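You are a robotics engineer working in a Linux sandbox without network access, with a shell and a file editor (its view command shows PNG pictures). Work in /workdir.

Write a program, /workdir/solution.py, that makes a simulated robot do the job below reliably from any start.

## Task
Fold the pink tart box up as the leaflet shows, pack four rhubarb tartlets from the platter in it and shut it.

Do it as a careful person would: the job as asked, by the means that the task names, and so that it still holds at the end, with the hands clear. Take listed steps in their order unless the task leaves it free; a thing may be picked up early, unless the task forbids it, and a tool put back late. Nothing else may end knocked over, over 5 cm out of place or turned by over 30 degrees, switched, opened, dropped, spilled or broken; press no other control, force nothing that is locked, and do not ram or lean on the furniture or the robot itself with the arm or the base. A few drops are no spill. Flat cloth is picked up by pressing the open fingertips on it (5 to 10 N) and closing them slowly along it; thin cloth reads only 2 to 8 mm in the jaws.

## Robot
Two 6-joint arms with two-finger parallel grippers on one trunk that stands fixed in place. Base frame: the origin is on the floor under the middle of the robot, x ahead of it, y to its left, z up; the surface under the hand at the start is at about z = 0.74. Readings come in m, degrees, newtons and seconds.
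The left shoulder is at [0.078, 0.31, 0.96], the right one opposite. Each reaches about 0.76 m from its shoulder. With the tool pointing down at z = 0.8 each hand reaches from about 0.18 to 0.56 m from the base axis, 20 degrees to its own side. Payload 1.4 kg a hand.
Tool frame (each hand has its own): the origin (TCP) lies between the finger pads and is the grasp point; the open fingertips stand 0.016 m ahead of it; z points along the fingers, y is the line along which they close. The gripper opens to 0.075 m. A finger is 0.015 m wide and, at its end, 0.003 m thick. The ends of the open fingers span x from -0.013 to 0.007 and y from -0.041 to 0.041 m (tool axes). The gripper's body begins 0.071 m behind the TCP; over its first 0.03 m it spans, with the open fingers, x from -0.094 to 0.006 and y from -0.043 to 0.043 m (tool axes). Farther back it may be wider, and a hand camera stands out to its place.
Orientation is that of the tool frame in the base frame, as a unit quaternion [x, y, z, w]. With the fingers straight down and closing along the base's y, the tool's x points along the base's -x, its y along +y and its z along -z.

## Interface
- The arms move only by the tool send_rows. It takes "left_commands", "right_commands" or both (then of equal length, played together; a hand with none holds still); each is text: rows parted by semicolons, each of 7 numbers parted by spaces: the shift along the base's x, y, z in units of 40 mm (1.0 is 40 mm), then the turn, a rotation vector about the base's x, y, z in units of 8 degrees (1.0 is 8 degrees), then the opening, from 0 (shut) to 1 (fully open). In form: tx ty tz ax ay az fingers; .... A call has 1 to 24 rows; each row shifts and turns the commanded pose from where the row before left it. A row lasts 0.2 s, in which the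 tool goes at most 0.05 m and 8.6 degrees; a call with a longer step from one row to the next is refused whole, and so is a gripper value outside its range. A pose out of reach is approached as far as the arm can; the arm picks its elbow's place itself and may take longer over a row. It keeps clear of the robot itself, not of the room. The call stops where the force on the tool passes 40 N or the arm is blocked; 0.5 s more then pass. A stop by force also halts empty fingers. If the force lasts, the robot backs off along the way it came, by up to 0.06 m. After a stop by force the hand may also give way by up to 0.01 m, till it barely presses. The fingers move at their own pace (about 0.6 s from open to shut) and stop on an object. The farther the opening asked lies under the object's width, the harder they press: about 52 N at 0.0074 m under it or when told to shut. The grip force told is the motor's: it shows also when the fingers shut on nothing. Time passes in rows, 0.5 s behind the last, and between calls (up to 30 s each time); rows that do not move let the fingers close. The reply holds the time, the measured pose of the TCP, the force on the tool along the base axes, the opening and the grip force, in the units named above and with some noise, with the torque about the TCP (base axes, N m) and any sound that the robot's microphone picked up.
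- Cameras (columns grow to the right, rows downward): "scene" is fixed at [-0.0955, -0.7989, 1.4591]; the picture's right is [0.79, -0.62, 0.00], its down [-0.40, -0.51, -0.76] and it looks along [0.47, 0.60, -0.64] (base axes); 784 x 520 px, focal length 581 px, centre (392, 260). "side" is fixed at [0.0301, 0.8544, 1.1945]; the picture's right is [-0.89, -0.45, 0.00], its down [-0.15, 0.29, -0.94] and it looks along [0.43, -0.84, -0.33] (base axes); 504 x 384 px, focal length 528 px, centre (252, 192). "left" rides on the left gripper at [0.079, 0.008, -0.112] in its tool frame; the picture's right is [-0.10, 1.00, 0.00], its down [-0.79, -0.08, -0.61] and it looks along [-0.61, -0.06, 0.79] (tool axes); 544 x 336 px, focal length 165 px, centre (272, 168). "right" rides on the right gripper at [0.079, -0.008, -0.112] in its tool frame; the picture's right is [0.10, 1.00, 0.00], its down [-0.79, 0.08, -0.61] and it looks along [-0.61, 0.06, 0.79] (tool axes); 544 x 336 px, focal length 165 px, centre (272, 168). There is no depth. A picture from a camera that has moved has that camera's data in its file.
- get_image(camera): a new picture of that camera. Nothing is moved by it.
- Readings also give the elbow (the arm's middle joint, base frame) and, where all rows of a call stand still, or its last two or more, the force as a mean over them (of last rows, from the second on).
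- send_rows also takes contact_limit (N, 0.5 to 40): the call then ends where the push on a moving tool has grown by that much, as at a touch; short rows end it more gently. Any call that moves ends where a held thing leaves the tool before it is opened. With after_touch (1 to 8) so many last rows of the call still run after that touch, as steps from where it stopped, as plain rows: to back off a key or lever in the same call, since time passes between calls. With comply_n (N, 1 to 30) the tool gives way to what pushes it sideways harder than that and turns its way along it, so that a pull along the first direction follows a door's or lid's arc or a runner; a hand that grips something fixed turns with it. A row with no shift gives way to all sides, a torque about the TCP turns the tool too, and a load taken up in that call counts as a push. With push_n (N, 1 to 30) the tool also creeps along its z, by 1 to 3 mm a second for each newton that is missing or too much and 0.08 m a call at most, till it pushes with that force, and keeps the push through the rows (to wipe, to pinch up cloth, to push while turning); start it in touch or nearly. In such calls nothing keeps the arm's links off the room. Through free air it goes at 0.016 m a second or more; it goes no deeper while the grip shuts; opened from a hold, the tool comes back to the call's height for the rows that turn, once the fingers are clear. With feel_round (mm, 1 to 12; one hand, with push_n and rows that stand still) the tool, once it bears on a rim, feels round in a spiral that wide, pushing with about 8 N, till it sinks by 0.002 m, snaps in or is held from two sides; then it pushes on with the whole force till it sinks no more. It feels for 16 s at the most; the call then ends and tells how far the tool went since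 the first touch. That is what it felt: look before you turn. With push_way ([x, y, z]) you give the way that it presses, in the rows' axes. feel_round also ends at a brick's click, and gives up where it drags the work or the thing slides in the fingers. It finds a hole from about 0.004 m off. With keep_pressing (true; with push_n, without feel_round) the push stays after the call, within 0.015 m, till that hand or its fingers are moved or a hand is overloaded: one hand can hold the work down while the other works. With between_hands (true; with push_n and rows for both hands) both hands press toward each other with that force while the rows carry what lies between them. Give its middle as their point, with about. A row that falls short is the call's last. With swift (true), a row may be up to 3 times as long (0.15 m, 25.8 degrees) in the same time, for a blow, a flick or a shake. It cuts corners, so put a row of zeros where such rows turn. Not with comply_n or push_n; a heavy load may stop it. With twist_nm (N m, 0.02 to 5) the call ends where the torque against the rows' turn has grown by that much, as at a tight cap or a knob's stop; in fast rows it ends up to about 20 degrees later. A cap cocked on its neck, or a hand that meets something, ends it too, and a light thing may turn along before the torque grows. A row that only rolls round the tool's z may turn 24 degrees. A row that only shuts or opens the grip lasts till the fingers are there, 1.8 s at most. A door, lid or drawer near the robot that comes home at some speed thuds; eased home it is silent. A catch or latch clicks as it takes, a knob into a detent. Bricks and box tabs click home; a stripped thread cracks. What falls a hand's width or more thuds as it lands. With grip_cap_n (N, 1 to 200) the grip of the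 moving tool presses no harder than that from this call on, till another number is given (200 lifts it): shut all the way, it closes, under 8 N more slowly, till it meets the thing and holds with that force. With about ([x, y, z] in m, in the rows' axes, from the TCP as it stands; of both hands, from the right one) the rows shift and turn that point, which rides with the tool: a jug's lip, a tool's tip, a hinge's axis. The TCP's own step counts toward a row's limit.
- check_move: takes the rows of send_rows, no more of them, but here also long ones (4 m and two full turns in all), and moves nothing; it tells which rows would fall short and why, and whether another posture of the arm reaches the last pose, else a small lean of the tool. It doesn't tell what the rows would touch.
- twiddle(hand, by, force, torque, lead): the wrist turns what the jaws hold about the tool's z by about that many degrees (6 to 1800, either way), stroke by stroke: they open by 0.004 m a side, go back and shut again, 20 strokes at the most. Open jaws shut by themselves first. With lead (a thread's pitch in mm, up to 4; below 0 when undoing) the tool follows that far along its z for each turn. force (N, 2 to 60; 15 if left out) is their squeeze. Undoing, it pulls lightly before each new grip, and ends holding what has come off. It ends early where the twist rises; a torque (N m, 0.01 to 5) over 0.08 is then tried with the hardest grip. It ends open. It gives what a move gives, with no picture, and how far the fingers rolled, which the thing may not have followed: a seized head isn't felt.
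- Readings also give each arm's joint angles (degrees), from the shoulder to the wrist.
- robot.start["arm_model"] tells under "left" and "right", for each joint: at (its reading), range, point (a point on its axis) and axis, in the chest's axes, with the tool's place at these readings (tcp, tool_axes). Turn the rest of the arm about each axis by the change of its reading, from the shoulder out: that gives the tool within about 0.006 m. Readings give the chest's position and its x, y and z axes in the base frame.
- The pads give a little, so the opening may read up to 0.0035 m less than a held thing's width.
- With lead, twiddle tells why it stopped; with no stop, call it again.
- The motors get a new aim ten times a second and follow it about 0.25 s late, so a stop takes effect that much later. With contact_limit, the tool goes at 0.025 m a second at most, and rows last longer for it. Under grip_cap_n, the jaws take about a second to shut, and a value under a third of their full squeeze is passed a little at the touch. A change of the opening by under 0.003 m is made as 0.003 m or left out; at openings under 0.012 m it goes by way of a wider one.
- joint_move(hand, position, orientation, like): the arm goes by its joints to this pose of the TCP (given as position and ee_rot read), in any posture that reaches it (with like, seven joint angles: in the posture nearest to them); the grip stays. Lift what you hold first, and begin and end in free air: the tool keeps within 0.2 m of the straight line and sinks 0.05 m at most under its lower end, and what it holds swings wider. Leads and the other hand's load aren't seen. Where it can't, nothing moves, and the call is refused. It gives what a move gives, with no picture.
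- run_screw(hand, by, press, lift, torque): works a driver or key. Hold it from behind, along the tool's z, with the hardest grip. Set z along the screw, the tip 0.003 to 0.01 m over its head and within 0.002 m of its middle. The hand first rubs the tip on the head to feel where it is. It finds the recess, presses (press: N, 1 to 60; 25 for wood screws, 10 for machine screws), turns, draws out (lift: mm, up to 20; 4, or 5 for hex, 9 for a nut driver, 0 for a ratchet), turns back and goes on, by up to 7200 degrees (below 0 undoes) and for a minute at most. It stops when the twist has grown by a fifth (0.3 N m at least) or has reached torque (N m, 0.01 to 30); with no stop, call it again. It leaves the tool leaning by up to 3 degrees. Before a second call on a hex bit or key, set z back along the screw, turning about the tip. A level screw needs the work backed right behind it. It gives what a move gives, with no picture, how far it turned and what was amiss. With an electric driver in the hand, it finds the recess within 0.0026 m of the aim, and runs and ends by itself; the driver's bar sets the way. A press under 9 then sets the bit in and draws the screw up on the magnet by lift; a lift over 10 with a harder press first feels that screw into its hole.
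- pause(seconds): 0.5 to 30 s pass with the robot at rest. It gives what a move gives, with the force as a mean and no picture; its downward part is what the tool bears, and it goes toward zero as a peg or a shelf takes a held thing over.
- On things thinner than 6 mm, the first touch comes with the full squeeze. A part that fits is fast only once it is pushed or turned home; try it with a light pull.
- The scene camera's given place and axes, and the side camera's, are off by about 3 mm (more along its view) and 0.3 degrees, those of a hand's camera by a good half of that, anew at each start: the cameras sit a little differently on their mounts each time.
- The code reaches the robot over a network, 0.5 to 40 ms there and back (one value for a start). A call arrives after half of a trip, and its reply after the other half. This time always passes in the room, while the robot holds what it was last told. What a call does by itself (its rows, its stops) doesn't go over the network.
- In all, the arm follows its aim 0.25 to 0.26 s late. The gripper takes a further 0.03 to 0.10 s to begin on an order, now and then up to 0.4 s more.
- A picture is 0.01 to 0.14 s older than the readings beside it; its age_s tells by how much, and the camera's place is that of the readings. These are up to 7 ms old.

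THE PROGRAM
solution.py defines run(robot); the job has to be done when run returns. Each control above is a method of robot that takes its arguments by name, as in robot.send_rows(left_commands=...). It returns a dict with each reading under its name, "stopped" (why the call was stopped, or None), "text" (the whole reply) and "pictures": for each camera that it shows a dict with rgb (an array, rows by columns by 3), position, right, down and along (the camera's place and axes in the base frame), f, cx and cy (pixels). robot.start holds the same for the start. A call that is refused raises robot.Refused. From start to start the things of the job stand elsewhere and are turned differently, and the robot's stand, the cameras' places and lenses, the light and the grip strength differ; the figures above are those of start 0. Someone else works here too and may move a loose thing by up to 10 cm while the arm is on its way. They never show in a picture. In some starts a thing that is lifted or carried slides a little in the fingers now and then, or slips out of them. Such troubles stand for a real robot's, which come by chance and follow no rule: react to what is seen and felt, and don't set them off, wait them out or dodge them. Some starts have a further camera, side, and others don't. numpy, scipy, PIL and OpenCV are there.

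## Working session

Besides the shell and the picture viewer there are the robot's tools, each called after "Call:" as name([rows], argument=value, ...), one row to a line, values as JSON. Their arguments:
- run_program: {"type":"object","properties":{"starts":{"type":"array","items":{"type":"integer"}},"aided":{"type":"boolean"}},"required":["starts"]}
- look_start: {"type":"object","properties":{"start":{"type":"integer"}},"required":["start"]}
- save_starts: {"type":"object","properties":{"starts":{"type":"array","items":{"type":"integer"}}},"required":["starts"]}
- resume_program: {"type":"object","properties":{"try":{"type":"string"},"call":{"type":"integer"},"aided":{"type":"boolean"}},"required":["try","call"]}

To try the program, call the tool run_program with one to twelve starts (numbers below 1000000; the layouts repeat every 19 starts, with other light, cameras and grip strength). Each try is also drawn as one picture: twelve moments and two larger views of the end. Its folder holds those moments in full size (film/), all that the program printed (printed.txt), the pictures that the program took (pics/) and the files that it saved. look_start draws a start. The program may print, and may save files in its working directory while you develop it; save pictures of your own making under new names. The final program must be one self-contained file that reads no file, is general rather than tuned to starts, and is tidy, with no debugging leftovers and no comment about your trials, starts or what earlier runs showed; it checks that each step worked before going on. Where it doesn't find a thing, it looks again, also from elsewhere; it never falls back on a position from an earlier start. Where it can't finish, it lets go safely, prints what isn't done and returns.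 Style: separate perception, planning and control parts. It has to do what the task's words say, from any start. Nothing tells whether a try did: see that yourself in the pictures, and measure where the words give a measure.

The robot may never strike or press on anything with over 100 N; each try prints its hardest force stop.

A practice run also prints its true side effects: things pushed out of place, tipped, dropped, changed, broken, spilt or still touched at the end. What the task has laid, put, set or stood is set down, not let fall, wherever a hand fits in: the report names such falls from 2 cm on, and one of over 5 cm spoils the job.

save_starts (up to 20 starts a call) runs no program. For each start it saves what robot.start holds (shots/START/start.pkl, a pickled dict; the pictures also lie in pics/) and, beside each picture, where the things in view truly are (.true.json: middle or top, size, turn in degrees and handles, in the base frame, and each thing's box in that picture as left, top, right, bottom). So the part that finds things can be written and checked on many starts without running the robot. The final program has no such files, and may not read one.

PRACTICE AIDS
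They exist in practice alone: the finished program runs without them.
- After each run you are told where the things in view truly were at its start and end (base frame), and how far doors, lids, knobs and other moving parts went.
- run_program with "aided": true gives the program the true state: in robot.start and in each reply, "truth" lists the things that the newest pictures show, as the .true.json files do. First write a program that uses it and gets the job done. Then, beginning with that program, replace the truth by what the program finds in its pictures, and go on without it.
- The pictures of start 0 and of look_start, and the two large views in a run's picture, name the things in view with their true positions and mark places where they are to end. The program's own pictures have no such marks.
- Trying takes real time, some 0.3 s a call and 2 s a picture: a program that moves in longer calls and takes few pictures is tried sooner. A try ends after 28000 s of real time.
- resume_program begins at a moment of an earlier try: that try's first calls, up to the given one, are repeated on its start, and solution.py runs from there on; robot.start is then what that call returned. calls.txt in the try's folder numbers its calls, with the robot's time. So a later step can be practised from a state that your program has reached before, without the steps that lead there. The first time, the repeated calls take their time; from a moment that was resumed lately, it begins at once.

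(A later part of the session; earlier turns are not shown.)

```bash
cd /workdir && cat src/f_control.py exp/dev.py
```

```text
# =====================================================================================
# Control
# =====================================================================================

ROW_TIME = 0.2
WRIST_DELAY = np.array([0, 0, 0, 0.1, 0.1, 0.1])


class Hand:
    """One arm: its readings, its aim, and how far friction keeps each joint from its aim."""

    def __init__(self, side, tracker, reply):
        self.side, self.tracker, self.model = side, tracker, tracker.arms[side]
        self.motors, self.direction = None, np.zeros(6)
        self.read(reply)
        self.aim = self.motors.copy()
        self.lead = np.zeros(6)
        self.friction = np.radians([[0.27, 1.45, 0.95, 1.0, 0.95, 0.8]] * 2)
        self.opening = self.width
        self.goal = self.q
        self.holding = None
        self.extra = np.zeros(6)

    def read(self, reply):
        side = self.side
        motors = np.radians(reply[f"{side}_joint angles"])[Arm.JOINTS]
        tool, jac = self.model.jacobian(motors)
        rest = np.array(reply[f"{side}_position"]) - tool[:3, 3]
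        motors += jac[:3].T @ np.linalg.solve(jac[:3] @ jac[:3].T + 0.04 * np.eye(3), rest)
        if self.motors is not None:
            change = motors - self.motors
            change[np.abs(change) < np.radians(0.12)] = 0
            self.direction = np.clip(self.direction + change / np.radians(0.2), -1, 1)
            self.tracker.arm_moved(side, change)
        self.motors = motors
        self.width = reply[f"{side}_gripper_width"]
        self.force = np.array(reply[f"{side}_ft_force"])

    @property
    def arm(self):
        return self.tracker.arm(self.side)

    @property
    def q(self):
        return self.motors + self.tracker.joint_error(self.side, self.motors, self.direction)

    @property
    def pose(self):
        return self.arm.forward(self.q)

    @property
    def target(self):
        return self.arm.forward(self.goal)

    def aims(self, path, pushes=None, at=TIPS):
        """Motor aims that make the arm follow true joint angles and push with given forces."""
        result, before = [], self.goal
        for k, q in enumerate(path):
            change, before = q - before, q
            moving = np.abs(change) > np.radians(0.04)
            self.lead = np.where(moving, np.sign(change), self.lead)
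            push = np.zeros(3) if pushes is None else pushes[k]
            lead, load = self.lead * (length(push) < 8), self.arm.strain(q, push, at)
            drag = np.where(lead > 0, self.friction[0], self.friction[1]) * lead
            ahead = (path[k + 1] - q) / ROW_TIME * WRIST_DELAY if k + 1 < len(path) else 0
            result.append(q - self.tracker.joint_error(self.side, q, lead) + drag + load + ahead)
        self.goal = path[-1]
        return result

    def learn_friction(self):
        """After a free move, the distance of each joint from its aim is its friction."""
        lag = (self.aim - self.motors) * self.lead
        for j in np.flatnonzero(self.lead * self.direction > 0.5):
            row = 0 if self.lead[j] > 0 else 1
            self.friction[row, j] += 0.4 * (np.clip(lag[j], -0.003, 0.045) - self.friction[row, j])

    def rows(self, aims, openings):
        rows = []
        for aim, opening in zip(aims, openings):
            step = difference(self.model.forward(self.aim), self.model.forward(aim))
            values = [*step[:3] / 0.04, *np.degrees(step[3:]) / 8, min(1, opening / FULL_OPEN)]
            rows.append(" ".join(f"{v:.5f}" for v in values))
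            self.aim, self.opening = aim, opening
        return ";".join(rows)


class Rig:
    """Both arms and the cameras."""

    def __init__(self, robot):
        self.robot = robot
        start = robot.start
        chest = pose(np.array(start["chest axes"]).T, np.round(start["chest position"], 3))
        self.tracker = Tracker({s: Arm(start["arm_model"][s], chest) for s in SIDES})
        self.hands = {side: Hand(side, self.tracker, start) for side in SIDES}
        self.reply, self.heard = start, ""

    def take(self, reply):
        self.reply = reply
        self.heard += reply.get("heard") or ""
        for hand in self.hands.values():
            hand.read(reply)

    def picture(self, name, data=None):
        data = data or self.robot.get_image(camera=name)["pictures"][name]
        picture = Picture(data)
        picture.name = name
        picture.joints = {s: (h.motors.copy(), h.direction.copy()) for s, h in self.hands.items()}
        picture.widths = {s: h.width for s, h in self.hands.items()}
        return picture

    def send(self, hand, aims, opening=None, tries=3, **options):
        """Send motor aims, one a row; long steps are split. False if the arm was stopped."""
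        openings = np.broadcast_to(hand.opening if opening is None else opening, len(aims))
        steps, before = [], hand.aim
        for aim, width in zip(aims, openings):
            aim = np.clip(aim, hand.model.low + 0.005, hand.model.high - 0.005)
            step = difference(hand.model.forward(before), hand.model.forward(aim))
            count = 1 + int(max(np.linalg.norm(step[:3]) / 0.048, np.linalg.norm(step[3:]) / 0.145))
            steps += [(before + (aim - before) * (i + 1) / count, width) for i in range(count)]
            before = aim
        for first in range(0, len(steps), 24):
            rows = hand.rows(*zip(*steps[first:first + 24]))
            self.take(self.robot.send_rows(**{f"{hand.side}_commands": rows}, **options))
            stop = self.reply["stopped"] or ""
            if stop or "out of reach" in self.reply["text"]:
                hand.aim, hand.goal = hand.motors.copy(), hand.q
                other = self.other(hand)
                if stop:
                    kept, other.aim = other.aim, other.motors.copy()
                    if other.holding and tries:
                        self.send(other, [kept], tries=0)
                row = re.search(r"row (\d+)", stop)
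                if row and tries > 1 and "force" not in stop:
                    left = steps[first + int(row[1]) - ("held thing" in stop):]
                    return bool(left) and self.send(hand, *zip(*left), tries - 1, **options)
                return False
        return True

    def follow(self, hand, path, opening=None, pushes=None, rest=0, firmly=False, at=TIPS, **options):
        if not firmly:
            hand.extra = np.zeros(6)
        aims = [aim + hand.extra for aim in hand.aims(path, pushes, at)]
        openings = list(np.broadcast_to(hand.opening if opening is None else opening, len(aims)))
        done = self.send(hand, aims + aims[-1:] * rest, openings + openings[-1:] * rest, **options)
        hand.goal = path[-1] if done else hand.q
        return done

    def settle(self, hand, goal, tolerance=0.0018, tries=4):
        """Work the fingertips in free air up to a pose; the sticky big joints move least."""
        for _ in range(tries):
            hand.learn_friction()
            tool, jac = hand.arm.jacobian(hand.q)
            error = apply(goal, TIP * Z) - apply(tool, TIP * Z)
            if np.linalg.norm(error) < tolerance:
                break
            hand.goal = hand.q
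            if np.linalg.norm(error) > 0.007:
                target = hand.arm.solve(goal)[0]
            else:
                ease = np.array([0.3, 0, 0.6, 1, 1, 0])
                step = ease * (jac[:3].T @ np.linalg.solve(
                    jac[:3] * ease @ jac[:3].T + 3e-4 * np.eye(3), error))
                target = hand.q + step * (np.abs(step) > np.radians(0.08))
            self.nudge(hand, target - hand.q)
        hand.goal = hand.q

    def nudge(self, hand, change):
        lead = np.where(change != 0, np.sign(change), hand.lead)
        fresh = hand.motors + change + np.where(lead > 0, *hand.friction) * lead
        self.send(hand, [np.where(change != 0, fresh, hand.aim)] * 2)
        hand.lead = lead

    def glide(self, hand, tools, opening=None, push=None, step=0.01, degrees=6.0, **options):
        """Straight lines through poses, with one opening and push for all or one for each."""
        tools = np.reshape(tools, (-1, 4, 4))
        pushes = np.broadcast_to(0.0 if push is None else push, (len(tools), 3))
        legs = [line(a, b, step, degrees) for a, b in zip([hand.target, *tools], tools)]
        before = [hand.target, *itertools.chain(*legs)][-2]
        last = difference(before, tools[-1])
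        if length(last[:3]) + 0.18 * length(last[3:]) > 0.008:
            legs[-1][-1:] = [moved(before, share * last) for share in (0.55, 0.85, 1)]
        counts = [len(leg) for leg in legs]
        path, margin = hand.arm.solve(np.concatenate(legs))
        if margin.min() < -12:
            raise Stuck(f"the {hand.side} hand does not reach")
        path = np.clip(path, hand.arm.low, hand.arm.high)
        if np.ndim(opening):
            before = [hand.opening, *opening]
            opening = np.concatenate([np.linspace(a, b, n + 1)[1:] * (b > 0)
                                      for a, b, n in zip(before, opening, counts)])
        return self.follow(hand, path, opening, np.repeat(pushes, counts, 0), **options)

    def insist(self, hand, tool, opening=None, push=None, most=14, tolerance=0.004, tries=2):
        """Reach a pose against a springy load by aiming beyond it, with `most` newtons."""
        for _ in range(tries):
            if not self.glide(hand, tool, opening, push, firmly=True):
                return False
            hand.extra = hand.extra + hand.goal - hand.q
            jacobian = hand.arm.jacobian(hand.q)[1]
            force = np.linalg.lstsq(jacobian[:3].T, hand.extra * Arm.STIFFNESS, rcond=None)[0]
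            hand.extra *= min(1, most / (length(force) + 1e-9))
            if length(apply(hand.pose, TIP * Z) - apply(tool, TIP * Z)) < tolerance:
                return True
        return False

    def grip(self, hand, opening, rows=2, **options):
        return self.send(hand, [hand.aim] * rows, opening, **options)

    def wait(self, seconds):
        self.take(self.robot.pause(seconds=seconds))

    def other(self, hand):
        return self.hands[SIDES[1 - SIDES.index(hand.side)]]


import pickle, time, os
np.set_printoptions(precision=4,suppress=True,linewidth=200)
TN={'right side':'near','left side':'far','front wall':'front','wall top':'top','inner wall':'inner','back wall':'back','lid':'lid','lid flap':'flap',
    'right front ear':'near front ear','right back ear':'near back ear','left front ear':'far front ear','left back ear':'far back ear','right lid wing':'near wing','left lid wing':'far wing'}
SH={'near':'N','far':'F','front':'fr','top':'top','inner':'in','back':'bk','lid':'lid','flap':'flap','near front ear':'NF','near back ear':'NB','far front ear':'FF','far back ear':'FB','near wing':'NW','far wing':'FW'}
def truth_of(r):
    ang={}; box=None
    for t in r.get('truth') or []:
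        if t['name'][14:] in TN and 'now' in t: ang[TN[t['name'][14:]]]=t['now']
        if t['name']=='pink tart box': box=[*t['centre'],(t['yaw']%360)-180,t['tilt']]
    return box,ang
def short(ang): return ' '.join(f'{SH[k]}={ang[k]:.0f}' for k in SH if k in ang and abs(ang[k])>0.6)
class Spy:
    def __init__(s,robot,n=0): s._r=robot; s.start=robot.start; s.Refused=robot.Refused; s.n=n; s.last=robot.start; s.t=0
    def __getattr__(s,k):
        f=getattr(s._r,k)
        def g(**kw):
            s.n+=1; r=f(**kw); s.last=r; s.t=r.get('time_s',s.t)
            for kk,v in r.items():
                if not kk.startswith(('left_','right_','chest','left joints','right joints')) and kk not in('text','time_s','truth','pictures','taken','stops so far') and not kk.startswith('stopped in') and v: print('   !',s.n,kk[:30],str(v).replace('stopped in ','')[:60])
            return r
        return g
def checkpoint(rig,name,extra=None):
    r=rig.robot; rig.robot=None; rep=rig.reply; rig.reply=None
    pickle.dump((r.n,flat((rig,extra),{})),open(name+'.ck','wb')); rig.robot=r; rig.reply=rep
    print('CHECKPOINT',name,'call',r.n,'t',r.t)
def flat(o,seen):
    if isinstance(o,dict): return {k:flat(v,seen) for k,v in o.items()}
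    if type(o) in (list,tuple): return type(o)(flat(v,seen) for v in o)
    if hasattr(o,'__dict__') and type(o).__name__ in globals():
        if id(o) in seen: return {'__ref':id(o)}
        seen[id(o)]=1
        return {'__cls':type(o).__name__,'__id':id(o),'d':flat(o.__dict__,seen)}
    return o
def unflat(o,seen):
    if isinstance(o,dict):
        if '__ref' in o: return seen[o['__ref']]
        if '__cls' in o:
            x=object.__new__(globals()[o['__cls']]); seen[o['__id']]=x; x.__dict__.update(unflat(o['d'],seen)); return x
        return {k:unflat(v,seen) for k,v in o.items()}
    if type(o) in (list,tuple): return type(o)(unflat(v,seen) for v in o)
    return o
def restore(robot,path):
    n,f=pickle.load(open(path,'rb')); rig,extra=unflat(f,{})
    if robot: rig.robot=Spy(robot,n); rig.reply=robot.start; rig.heard=''
    return rig,extra
def snap(rig,name):
    p=rig.picture(name); d=rig.robot.last['pictures'][name]
    pickle.dump((name,d,p.joints,p.widths,truth_of(rig.robot.last),flat(rig.tracker,{})),open(f'p{rig.robot.n:04d}_{name}.pk','wb'))
    return p
def tipof(rig,h): return apply(inverse(rig.tracker.box)@h.pose,[0,0,TIP])*1e3
def tell(rig,tag,h=None):
    b,a=truth_of(rig.robot.last)
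    print(rig.robot.n,tag,*(() if h is None else ('tip',tipof(rig,h).round(1),'F',h.force,'w',round(h.width*1e3,1))),b,short(a))
def tlook(rig,names,shift=0.003,reaches=(16,10,6,4,3,2)):
    ps=[]; tr=rig.tracker
    for n in names:
        ps.append(snap(rig,n))
        for k,v in truth_of(rig.robot.last)[1].items(): tr.expect_crease(k,v,0.5)
    tr.expect_box(shift=shift); f=tr.update(ps,reaches)
    print(rig.robot.n,'look',names,round(f,2),tr['place'][:2],np.degrees(tr['place'][2]).round(1),truth_of(rig.robot.last)[0],short(tr.angles))

class FakeTable:
    def distance(s,p):
        leaf=0.6+0.3*(p[...,2]-TABLE)-p[...,0]
        plat=np.hypot(np.maximum(length(p[...,:2]-(0.332,0.267))-0.12,0),np.maximum(p[...,2]-0.775,0))
        return np.minimum(leaf,plat)
    def support(s,p): return np.minimum(p[...,0]-0.2,p[...,1]+0.62)
def start16(robot):
    rig=Rig(Spy(robot)); tr=rig.tracker
    tr.state,tr.covariance=pickle.load(open('/workdir/cal16.pkl','rb'))
    for h in rig.hands.values(): h.goal=h.q
    return Job(rig,FakeTable())
def _note(job,tag,h,*more):
    rig=job.rig; T=inverse(rig.tracker.box)@h.pose; b,a=truth_of(rig.robot.last)
    I=lambda v:','.join(str(round(x)) for x in v)
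    old=job.__dict__.setdefault('seen',{}); ch={k:v for k,v in a.items() if abs(v-old.get(k,0))>1.5}; old.update(ch)
    db='' if not b else I(np.r_[apply(inverse(rig.tracker.box),np.array(b[:3])-(.003,0,0))[:2]*1e3,b[3]-np.degrees(rig.tracker['place'][2])])+(f' tilt{b[4]}' if b[4]>1 else '')
    print(rig.robot.n,tag,I(apply(T,(-.0035,0,TIP))*1e3),f"t{np.degrees(np.arcsin(T[2,1])):.1f} w{h.width*1e3:.1f} F{I(h.force)} g{rig.reply[h.side+'_grasp_force']:.0f} b{db}",*[f'{SH[k]}={v:.0f}' for k,v in ch.items()],*more)
Job.note=_note
def _look(job,*names):
    rig=job.rig; ps=[]; tr=rig.tracker
    for n in names:
        ps.append(snap(rig,n))
        for k,v in truth_of(rig.robot.last)[1].items(): tr.expect_crease(k,v,0.5)
    b=truth_of(rig.robot.last)[0]; old=tr['place'].copy()
    tr.expect_box([b[0]-.003,b[1],np.radians(b[3]-.5)] if b else None,0.003); f=tr.update(ps)
    print(f'L{f:.1f}',end=' ')
Job.look=_look
def ck(job,name):
    job.planner.random=None; checkpoint(job.rig,name,job); job.planner.random=np.random.default_rng(0)
def back(robot,path):
    rig,job=restore(robot,'/workdir/runs/'+path+'.ck'); job.planner.random=np.random.default_rng(0); return job
def fine(job,tag,h,name,stroke):
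    rig=job.rig; P=PANELS[name]; b,a=truth_of(rig.robot.last)
    B=placed(b[0]-.003,b[1],np.radians(b[3]-.5)) if 0 else job.tracker.box
    T=inverse(B)@h.pose; u=lambda s:(lambda p:(round((p-P.pivot)@P.outward*1e3),round(p[2]*1e3,1)))(apply(T,fingertip(stroke.rotation,h.width,s*P.outward)))
    if tag=='0': job.b0=np.array(b[:3]) if b else job.tracker.box[:3,3]
    print(tag,'in',*u(-1),'out',*u(1),'t',round(np.degrees(np.arcsin(T[:3,2]@P.outward)),1),'w',round(h.width*1e3,1),'F',round(h.force@B[:3,:3]@P.outward),round(h.force[2]),'g',rig.reply[h.side+'_grasp_force'],'box',b and round((b[:3]-job.b0)@B[:3,:3]@P.outward*1e3),'ang',a.get(name))

def _tarts(job,tag,F):
    T=np.array([t['centre'] for t in job.rig.robot.last.get('truth') or [] if 'tartlet' in t['name']]).reshape(-1,3)-(0,0,.012)
    print(tag,len(F),*['%d,%d,%d'%tuple(np.round(1e3*(T[length(T-f).argmin()]-f))) for f in F[:1] if len(T)],end='; ')
Job.tarts=_tarts
```

```bash
cd /workdir && cat src/g_job.py; cat exp/e30.py; ls exp
```

```text
SET_TIME = 3.5  # seconds that a crease takes to set


class Job:
    """The steps of the job, each checked by sight or touch."""

    def __init__(self, rig, table):
        self.rig, self.tracker, self.table = rig, rig.tracker, table
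        self.planner = Planner(self.tracker, table)

    def travel(self, hand, tool, opening=None):
        other = self.rig.other(hand)
        end, margin = hand.arm.solve(tool)
        if margin < -2:
            raise Stuck(f"the {hand.side} hand does not reach")
        width = max(hand.width, opening or 0)
        stops = self.planner.route(hand.side, hand.goal, end, width, self.planner.standing(other))
        path = [q for a, b in zip([hand.goal, *stops], stops) for q in joint_path(hand.arm, a, b)]
        if not self.rig.follow(hand, path, opening):
            raise Stuck(f"the {hand.side} arm was stopped")

    def park(self, hand):
        outward = np.sign(hand.model.points[0, 1]) * 25
        spot = hand.model.points[0] + 0.24 * heading(outward) + 0.06 * Z
        if length(hand.pose[:3, 3] - spot) > 0.03:
            self.travel(hand, pose(turn_deg(Z, outward) @ DOWN, spot))

    def begin(self, stroke, opening=FULL_OPEN):
        """Bring a hand to the first pose of its stroke, with the other arm out of the way."""
        hand = self.rig.hands[stroke.side]
        other = self.rig.other(hand)
        balls = other.arm.balls(other.q, other.width)
        if not other.holding and gap(balls, self.planner.sweep(stroke, self.tracker.box)[0]) < 0.08:
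            self.park(other)
        self.travel(hand, self.tracker.box @ stroke.tools[0], opening)
        return hand

    def press(self, hand, tool, force, sideways=0, tolerance=0.0025):
        """Set the fingertips down at a pose and lean on them. Returns the push that it takes."""
        rig = self.rig
        rig.glide(hand, shifted(tool, 0.008 * Z), step=0.015)
        rig.settle(hand, shifted(tool, 0.007 * Z), tolerance)
        rig.glide(hand, shifted(tool, -0.003 * Z), step=0.006, grip_cap_n=200)
        rig.glide(hand, [hand.pose] * 3, push=[-0.45 * force * Z, -0.8 * force * Z, sideways - force * Z])

    def carried(self, hand, grip):
        """The box has gone along with a hand that had the pose `grip` in the box frame."""
        rotation = hand.pose[:3, :3] @ grip[:3, :3].T
        rotation = turn(Z * np.arctan2(rotation[1, 0] - rotation[0, 1], rotation[0, 0] + rotation[1, 1]))
        self.box_at(pose(rotation, apply(hand.pose, TIP * Z) - rotation @ apply(grip, TIP * Z)))

    def box_at(self, box, shift=0.005):
        self.tracker.expect_box([*box[:2, 3], np.arctan2(box[1, 0], box[0, 0])], shift)

    def let_off(self, hand):
        """Ease a push before lifting, so that the hand does not spring."""
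        here = hand.pose
        self.rig.glide(hand, here, push=-3 * Z, rest=1)
        self.rig.glide(hand, [shifted(here, 0.006 * Z), shifted(here, 0.075 * Z)], step=0.02)

    def pinch_up(self, hand, stroke, tilt):
        """Lift a panel off the table: squeeze it from rim to hinge and tilt the hand."""
        rig, panel, box = self.rig, stroke.panel, self.tracker.box
        outward, width = box[:3, :3] @ panel.outward, panel.depth + 0.003
        self.press(hand, box @ outer_pose(stroke, -2.2, FULL_OPEN, panel.depth + 0.008), PINCH_PUSH, -3 * outward)
        self.note('down', hand)
        widths = np.arange(width - 0.0025, FULL_OPEN - 0.003, 0.0031)[::-1]
        rig.send(hand, [hand.aim] * len(widths), widths)
        self.note('shut', hand)
        tip = apply(inverse(box) @ hand.pose, fingertip(stroke.rotation, hand.width, panel.outward))
        box = shifted(box, ((tip - panel.pivot) @ panel.outward - panel.depth) * outward)
        rig.glide(hand, [box @ pinch_pose(stroke, t, width, 0.003) for t in np.arange(0, tilt + 1, 3)],
                  push=-PINCH_PUSH * Z - 3 * outward)
        self.note('tilted', hand)
        rig.glide(hand, box @ pinch_pose(stroke, tilt, width + 0.01, 0), width + 0.01, -4 * Z, rest=1)
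        self.box_at(box)

    def clasp(self, hand, stroke, rest, degrees, force=4):
        """Shut the jaws on a slanting panel, which stands it up."""
        rig, panel, box = self.rig, stroke.panel, self.tracker.box
        bite = min(BITE, panel.depth * np.sin(np.radians(rest)) - CARD)
        first = box @ clasp_pose(stroke, rest, bite)[0]
        rig.glide(hand, [shifted(hand.target, 0.008 * Z), shifted(first, 0.008 * Z), first], FULL_OPEN,
                  np.outer([0, 0, bite < BITE], -3 * Z), degrees=8)
        slants = np.linspace(1 / np.tan(np.radians(rest)), 1 / np.tan(np.radians(degrees)), 7)
        tools, widths = zip(*[clasp_pose(stroke, np.degrees(np.arctan2(1, s)), bite) for s in slants])
        rig.glide(hand, box @ np.array(tools), np.where(np.array(widths) > 0.011, np.array(widths) - 0.004, 0), -force * Z, step=0.02, rest=1)
        self.note('clasped', hand)
        self.carried(hand, tools[-1])
        return tools, widths

    def unclasp(self, hand, tools, widths):
        self.rig.glide(hand, self.tracker.box @ np.array(tools[-2:-4:-1]), widths[-2:-4:-1], step=0.008)

    def carry(self, hand, goal):
        """Slide the box by a wall that a hand holds."""
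        grip = inverse(self.tracker.box) @ hand.pose
        self.rig.glide(hand, [box @ grip for box in line(self.tracker.box, goal, 0.015, 4)], push=-2 * Z, step=0.04)
        self.carried(hand, grip)
        self.note('carried', hand)

    def bend(self, hand, stroke, start, end):
        """Turn a clasped panel about its hinge."""
        angles = np.linspace(start, end, 2 + int(abs(end - start) / 7))[1:]
        tools = [self.tracker.box @ face_pose(stroke, a) for a in angles]
        self.rig.glide(hand, tools, push=-4 * Z, degrees=8, rest=1)
        self.note('bent', hand)

    def let_go(self, hand, opening=0.03):
        self.rig.glide(hand, [hand.target] * 2 + [backed(hand.target, 0.07)], opening, step=0.02)

    def raise_panel(self, stroke):
        name, tilt = stroke.name, stroke.tilt
        hand = self.begin(stroke)
        self.look(hand.side)
        self.pinch_up(hand, stroke, tilt)
        self.unclasp(hand, *self.clasp(hand, stroke, 13, 70))
        self.rig.glide(hand, [hand.target] * 2 + [self.tracker.box @ stroke.tools[0]], FULL_OPEN, step=0.02)
        self.tracker.expect_crease(name, 28)
        self.look(hand.side)

    def flatten(self, stroke):
        rig, name = self.rig, stroke.name
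        hand = self.begin(stroke)
        self.look(hand.side)
        self.press(hand, self.tracker.box @ stroke.way[0], PIN_PUSH)
        self.note('planted', hand)
        box = self.tracker.box
        box = shifted(box, apply(hand.pose, TIP * Z) - apply(box @ stroke.way[0], TIP * Z))
        for part in (slice(1, 6), slice(6, None), slice(-3, None, -2)):
            rig.glide(hand, box @ stroke.way[part], stroke.widths[part], -PIN_PUSH * Z, degrees=8, rest=1)
            if part.start == 6:
                rig.wait(SET_TIME); self.note('ploughed', hand)
        self.let_off(hand)
        self.tracker.expect_crease(name, 90)
        self.look(hand.side); self.note('free', hand)

    def crease(self, stroke, degrees):
        name = stroke.name
        hand = self.begin(stroke)
        self.clasp(hand, stroke, slope_of(name, self.tracker.angles), 90, 2)
        if hand.width < 0.0008:
            raise Stuck("empty")
        back = max(78, rest_angle(degrees) + 4)
        self.bend(hand, stroke, 90, degrees)
        self.rig.wait(SET_TIME)
        self.bend(hand, stroke, degrees, back)
        self.carried(hand, face_pose(stroke, back))
        self.let_go(hand)
        self.tracker.expect_crease(name, rest_angle(degrees))
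        self.look(hand.side); self.note('free', hand)

    def swing(self, hand, stroke, tilt, radius, start, end, force, lift=1):
        """Push a panel round its hinge with the outer fingertip, harder if it lags."""
        rig, box, panel = self.rig, self.tracker.box, stroke.panel
        angles = np.linspace(start, end, 2 + int((end - start) / 8))
        for _ in range(3):
            tools = [box @ outer_pose(stroke, tilt, hand.width, *on_face(a, radius)) for a in angles]
            pushes = [force * box[:3, :3] @ turn_deg(panel.axis, a) @ Z * (1, 1, lift) for a in angles]
            rig.glide(hand, tools, push=pushes, rest=1)
            tip = apply(inverse(box) @ hand.pose, fingertip(stroke.rotation, hand.width, panel.outward)) - panel.pivot
            reached = np.degrees(np.arctan2(tip[2], tip @ panel.outward - CARD / 2))
            self.note('swung', hand, round(reached), force)
            if reached > end - 6:
                break
            angles, force = [end] * 2, force + 2

    def lift_front(self, stroke):
        rig = self.rig
        hand = self.begin(stroke, 0.04)
        self.look(hand.side)
        box = self.tracker.box
        rig.glide(hand, box @ stroke.lift[1], step=0.015)
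        rig.grip(hand, 0.0, grip_cap_n=200)
        for tool in box @ stroke.lift[2:-2]:
            rig.insist(hand, tool)
        self.note('lift', hand)
        rig.wait(SET_TIME)
        rig.glide(hand, box @ stroke.lift[-2], rest=1)
        rig.glide(hand, box @ stroke.lift[[-2, -2, -1]], 0.03, step=0.02)
        self.tracker.expect_crease("front", 20)
        self.look(hand.side)
        box = self.tracker.box
        rig.glide(hand, box @ stroke.shove[:2], FULL_OPEN, step=0.02, degrees=8)
        rig.settle(hand, box @ stroke.shove[1], 0.003)
        rig.glide(hand, box @ stroke.shove[2], step=0.008); self.note('under', hand)
        rig.glide(hand, box @ stroke.shove[3], push=2.5 * Z, step=0.008); self.note('up', hand)
        self.swing(hand, stroke, -45, 0.04, 45, 90, 4)
        rig.wait(SET_TIME); self.note('shove', hand)
        rig.glide(hand, box @ stroke.shove[-2:], step=0.015)
        self.tracker.expect_crease("front", 50)
        self.look(hand.side); self.note('free', hand)

    def roll_in(self, stroke):
        rig = self.rig
        hand = self.begin(stroke)
        self.look(hand.side)
        box = self.tracker.box
        rig.glide(hand, box @ stroke.shove[1], step=0.015)
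        rig.settle(hand, box @ stroke.shove[1], 0.003)
        self.swing(hand, stroke, -52, 0.037, 45, 90, 4, 0)
        self.note('tilted', hand); self.stroke = stroke; ck(self, 'shoved')
        self.roll_on(hand, stroke)

    def roll_on(self, hand, stroke):
        rig, box = self.rig, self.tracker.box
        inward = -box[:3, 1]
        raised = 0
        for tool, width, down in zip(box @ stroke.roll, stroke.widths, (0, 3, 5, 7, 9, 12)):
            raised += 0.6 * (hand.target[2, 3] - raised - hand.pose[2, 3])
            rig.glide(hand, shifted(tool, raised * Z), [width], 4 * inward - down * Z, step=0.005, degrees=3, rest=1)
            snap(rig, hand.side); self.note('roll', hand)
        rig.grip(hand, 0.0, grip_cap_n=200)
        snap(rig, hand.side); self.note('shut', hand); ck(self, 'shut')
        self.seat(hand, stroke)

    def seat(self, hand, stroke):
        """Press the roll down with the palm while the jaws work its tabs over the slots."""
        rig, box = self.rig, self.tracker.box
        rig.glide(hand, box @ stroke.seat, 0.016, np.outer((0, 3, 8), -Z) - 2 * box[:3, 1], degrees=4, rest=1, at=PALM)
        self.note('leaned', hand)
        self.let_off(rig.other(hand))
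        rig.other(hand).holding, rig.heard = None, ""
        rig.grip(hand, 0.0)
        widths = [0] * 3 + [0.012, 0.012, 0.006] * 3 + [0.012] * 3
        for force in (28, 31, 34, 34):
            pushes = [force / 2] + [force] * (len(widths) - 3) + [force / 2 + 3, 6]
            rig.follow(hand, [hand.q] * len(widths), widths, np.outer(pushes, -Z), at=PALM)
            snap(rig, hand.side); self.note('pressed', hand)
            if "click" in rig.heard:
                break
        rig.glide(hand, hand.pose, 0.03, rest=1)
        rig.glide(hand, box @ stroke.away, 0.04, step=0.02)
        self.look(hand.side); self.note('free', hand)

    def lift_back(self, stroke):
        rig = self.rig
        hand = self.begin(stroke, 0.04)
        self.look(hand.side)
        box = self.tracker.box
        rig.glide(hand, box @ stroke.tools[1], step=0.015)
        rig.grip(hand, 0.0, grip_cap_n=200); self.note('gripped', hand)
        rig.glide(hand, box @ stroke.tools[2:-3], step=0.025)
        rig.wait(SET_TIME); snap(rig, 'side'); self.note('lift', hand)
        rig.glide(hand, box @ stroke.tools[-3:-1], step=0.025, rest=1); self.note('back', hand)
        self.let_go(hand, 0.05)
        self.look(hand.side); self.note('free', hand)

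    def move_box(self, goal):
        """Slide the box toward a pose by one of its side walls."""
        planner, box, angles = self.planner, self.tracker.box, self.tracker.angles
        way = np.array(line(box, goal, 0.02, 6))
        strokes = [s for name in ("near", "far") if angles[name] > 20 for s in hold_strokes(name, 86)]
        strokes = planner.ranked(clear_of_card(strokes, angles), box)
        reaches = [(np.minimum.accumulate(planner.rate(s, way)) > 0).sum() for s in strokes]
        if not any(reaches):
            raise Stuck("no hand can slide the box")
        stroke, goal = strokes[np.argmax(reaches)], way[max(reaches) - 1]
        self.park(self.rig.other(self.rig.hands[stroke.side]))
        hand = self.begin(stroke)
        self.clasp(hand, stroke, min(angles[stroke.name], 80), 90, 2)
        self.carry(hand, goal)
        self.let_go(hand, 0.06)
        self.look(hand.side)

    def hold(self, stroke):
        """Steady the box by one of its panels, or by standing on its back ears."""
        if stroke.kind == "straddle":
            return self.square_up(stroke)
        hand = self.begin(stroke, 0.0 if stroke.kind == "pin" else 0.04)
        self.look(hand.side)
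        tool = self.tracker.box @ stroke.tools[1]
        if stroke.kind == "pin":
            self.press(hand, tool, stroke.push[1], tolerance=0.005)
        else:
            self.rig.glide(hand, tool, step=0.015)
            self.rig.grip(hand, 0.0, grip_cap_n=200)
        hand.holding = stroke
        self.note('held', hand)
        return hand

    def square_up(self, stroke):
        """One hand holds a side wall upright till the other stands on both back ears."""
        rig, planner, tracker = self.rig, self.planner, self.tracker
        grips = [s for wall in ("near", "far") for s in hold_strokes(wall, 91, (0.065, 0.04)) if s.side != stroke.side]
        grips = planner.ranked(clear_of_card(grips, tracker.angles), tracker.box, planner.sweep(stroke, tracker.box))
        if not grips:
            raise Stuck("no hand reaches a side wall")
        helper = self.hold(grips[0])
        tracker.expect_crease(grips[0].name, 90, 2)
        hand = self.begin(stroke)
        self.look(hand.side)
        box, angles, loose = tracker.box, tracker.angles, "near" if grips[0].name == "far" else "far"
        tools = [box @ shifted(stroke.tools[1], ear_seat(loose, a, angles) - ear_seat(loose, 92, angles))
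                 for a in np.linspace(angles[loose], 92, 4)]
        rig.glide(hand, shifted(tools[0], 0.008 * Z), step=0.015)
        rig.settle(hand, shifted(tools[0], 0.007 * Z), 0.0025)
        rig.glide(hand, tools, push=-2 * Z, step=0.005, rest=1)
        self.note('on ears', hand)
        rig.glide(hand, [hand.pose] * 2, push=np.outer((0.5, 1), -stroke.push[1] * Z))
        hand.holding = stroke
        self.note('squared', hand)
        self.let_go(helper)
        helper.holding = None
        self.look(helper.side); self.note('free', helper)
        return hand

    def release(self):
        for hand in self.rig.hands.values():
            if hand.holding:
                if np.any(hand.holding.push):
                    self.let_off(hand)
                else:
                    self.let_go(hand)
                hand.holding = None
                self.look(hand.side)

    def prepare(self, step, later=()):
        """Get the box to where a step can be done and have it steadied. Returns the stroke."""
        planner, tracker = self.planner, self.tracker
        for hand in self.rig.hands.values():
            if hand.holding and any(np.allclose(h.tools, hand.holding.tools, atol=0.1)
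                                    for h in step.holders or []):
                strokes = [s for s in step.strokes if s.side != hand.side]
                for stroke in planner.ranked(strokes, tracker.box, planner.standing(hand)):
                    return stroke
        self.release()
        for _ in range(4):
            choice = planner.choose(step, tracker.box, 0.1)
            if choice:
                if choice[1]:
                    self.hold(choice[1])
                return choice[0]
            t0 = time.time(); goal = planner.best_place([step, *later]); print('goal', goal[:2, 3], round(np.degrees(np.arcsin(goal[1, 0]))), round(time.time() - t0), 's')
            self.move_box(goal)
        raise Stuck("the hands do not reach")

    def fold_ear(self, stroke):
        rig, name, ear = self.rig, stroke.name, PANELS[stroke.name]
        print(name, stroke.side, stroke.degrees, stroke.upright, round(stroke.cost, 2))
        hand = self.begin(stroke, 0.04)
        self.look(hand.side)
        box, angles = self.tracker.box, self.tracker.angles
        grip = stroke.tools[1]
        slant = 0.036 * np.radians(stroke.upright - angles[ear.parent]) * PANELS[ear.parent].outward
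        rig.glide(hand, box @ shifted(grip, slant), step=0.015)
        rig.glide(hand, [hand.target, box @ grip], 0.0, rest=2, grip_cap_n=200)
        self.note('gripped', hand)
        rest = rest_angle(stroke.degrees)
        for degrees in (np.arange(stroke.degrees, max(angles[name], -12), -7.5)[::-1], np.arange(stroke.degrees, rest, -7.5)):
            rig.glide(hand, [box @ ear_pose(stroke, a) for a in degrees], degrees=8.2, rest=1)
            if degrees[-1] == stroke.degrees:
                rig.wait(SET_TIME)
                self.note('twisted', hand)
        self.let_go(hand)
        self.tracker.expect_crease(name, rest)
        self.look(hand.side); self.note('free', hand)

    def transfer(self, tartlet, spot):
        """The best pair of strokes that takes a tartlet to a spot in the box, or None."""
        planner, box = self.planner, self.tracker.box
        picks = planner.ranked(pick_strokes(apply(inverse(box), tartlet)), box, spare=0.2)
        step = pack_step(self.tracker.angles, spot, {(pick.side, pick.lean) for pick in picks})
        for place in planner.ranked(step.strokes, box, spare=0.1):
            same = [pick for pick in picks if (pick.side, pick.lean) == (place.side, place.lean)]
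            for pick in sorted(same, key=lambda pick: abs(pick.yaw - place.yaw))[:6]:
                way = Stroke(pick.side, kind="pick").through(line(pick.tools[0], place.tools[0], 0.05, 15))
                if planner.rate(way, box[None])[0] > 0:
                    return pick, place
        return None

    def see_tartlets(self, name, base, near, span=0.15):
        picture = snap(self.rig, name)
        found = find_tartlets(picture, self.tracker.camera(picture)[0], base, near - span, near + span)
        return found[np.argsort(length(found - near))]

    def pack(self, tartlet, spot):
        rig = self.rig
        pick, place = self.transfer(tartlet, spot); print(pick.side, pick.lean, pick.yaw, place.yaw, round(place.cost, 2))
        self.park(rig.other(rig.hands[pick.side]))
        hand = self.begin(pick)
        seen = self.see_tartlets(hand.side, tartlet[2], tartlet); self.tarts('seen', seen)
        shift = seen[0] - tartlet if len(seen) else 0
        above, down = (shifted(tool, shift) for tool in self.tracker.box @ pick.tools)
        rig.glide(hand, [shifted(down, 0.025 * Z), down], step=0.012)
        rig.settle(hand, down, 0.003, 2)
        rig.grip(hand, 0.0, grip_cap_n=4); self.note('gripped', hand)
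        rig.glide(hand, above, step=0.015); self.note('lifted', hand)
        rig.glide(hand, self.tracker.box @ place.tools[0], step=0.03)
        self.look(hand.side); self.note('over', hand); self.tarts('held', [apply(hand.pose @ inverse(place.tools[1]), spot)])
        above, down = self.tracker.box @ place.tools
        rig.glide(hand, [above, shifted(down, -0.002 * Z)], step=0.01, rest=1); self.note('down', hand)
        rig.glide(hand, [hand.target] * 2 + [above], TART_OPENING, step=0.015)
        self.tarts('put', self.see_tartlets(hand.side, TABLE + CARD, apply(self.tracker.box, spot))); self.tarts('goal', [apply(self.tracker.box, spot)])


def run(robot):
    job=back(robot,'079_start16/up'); A=lambda: job.tracker.angles; rig=job.rig
    T=[(0.37,0.319),(0.386,0.232),(0.294,0.215),(0.278,0.302)]
    job.tracker.expect_crease('back',40,1)
    n=job.note; job.note=lambda t,h,*a: n(t,h) if t=='gripped' else 0
    for t,sp in zip(T,SPOTS):
        job.pack(np.r_[t,.748],sp)
    del job.note
    ck(job,'packed')
    s=job.prepare(lid_step(A())); print(s.side,s.yaw,s.lean,s.roll)
    hand=job.begin(s,0.0); job.look(hand.side); box=job.tracker.box
    a=slope_of('lid',A())-3
    for b in (100,116,135,150,160,170,180):
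        rig.glide(hand,[box@lid_pose(s,x) for x in np.linspace(a,b,2+int((b-a)/5))],step=0.02,rest=1); a=b
        snap(rig,'side'); job.note(str(b),hand,round(1e3*length(apply(hand.pose,TIPS)-apply(hand.target,TIPS))))
        if b==116: job.release(); job.park(rig.other(hand)); job.stroke=s; ck(job,'half')
    rig.glide(hand,hand.target,push=-8*Z,rest=3); snap(rig,'side'); job.note('press',hand)
    job.let_off(hand); rig.wait(3); snap(rig,'side'); job.note('off',hand)
ctl0.py
dev.py
e1.py
e10.py
e11.py
e12.py
e13.py
e14.py
e15.py
e16.py
e17.py
e18.py
e19.py
e2.py
e20.py
e21.py
e22.py
e23.py
e24.py
e25.py
e26.py
e27.py
e28.py
e29.py
e3.py
e30.py
e4.py
e5.py
e6.py
e7.py
e8.py
e9.py
```

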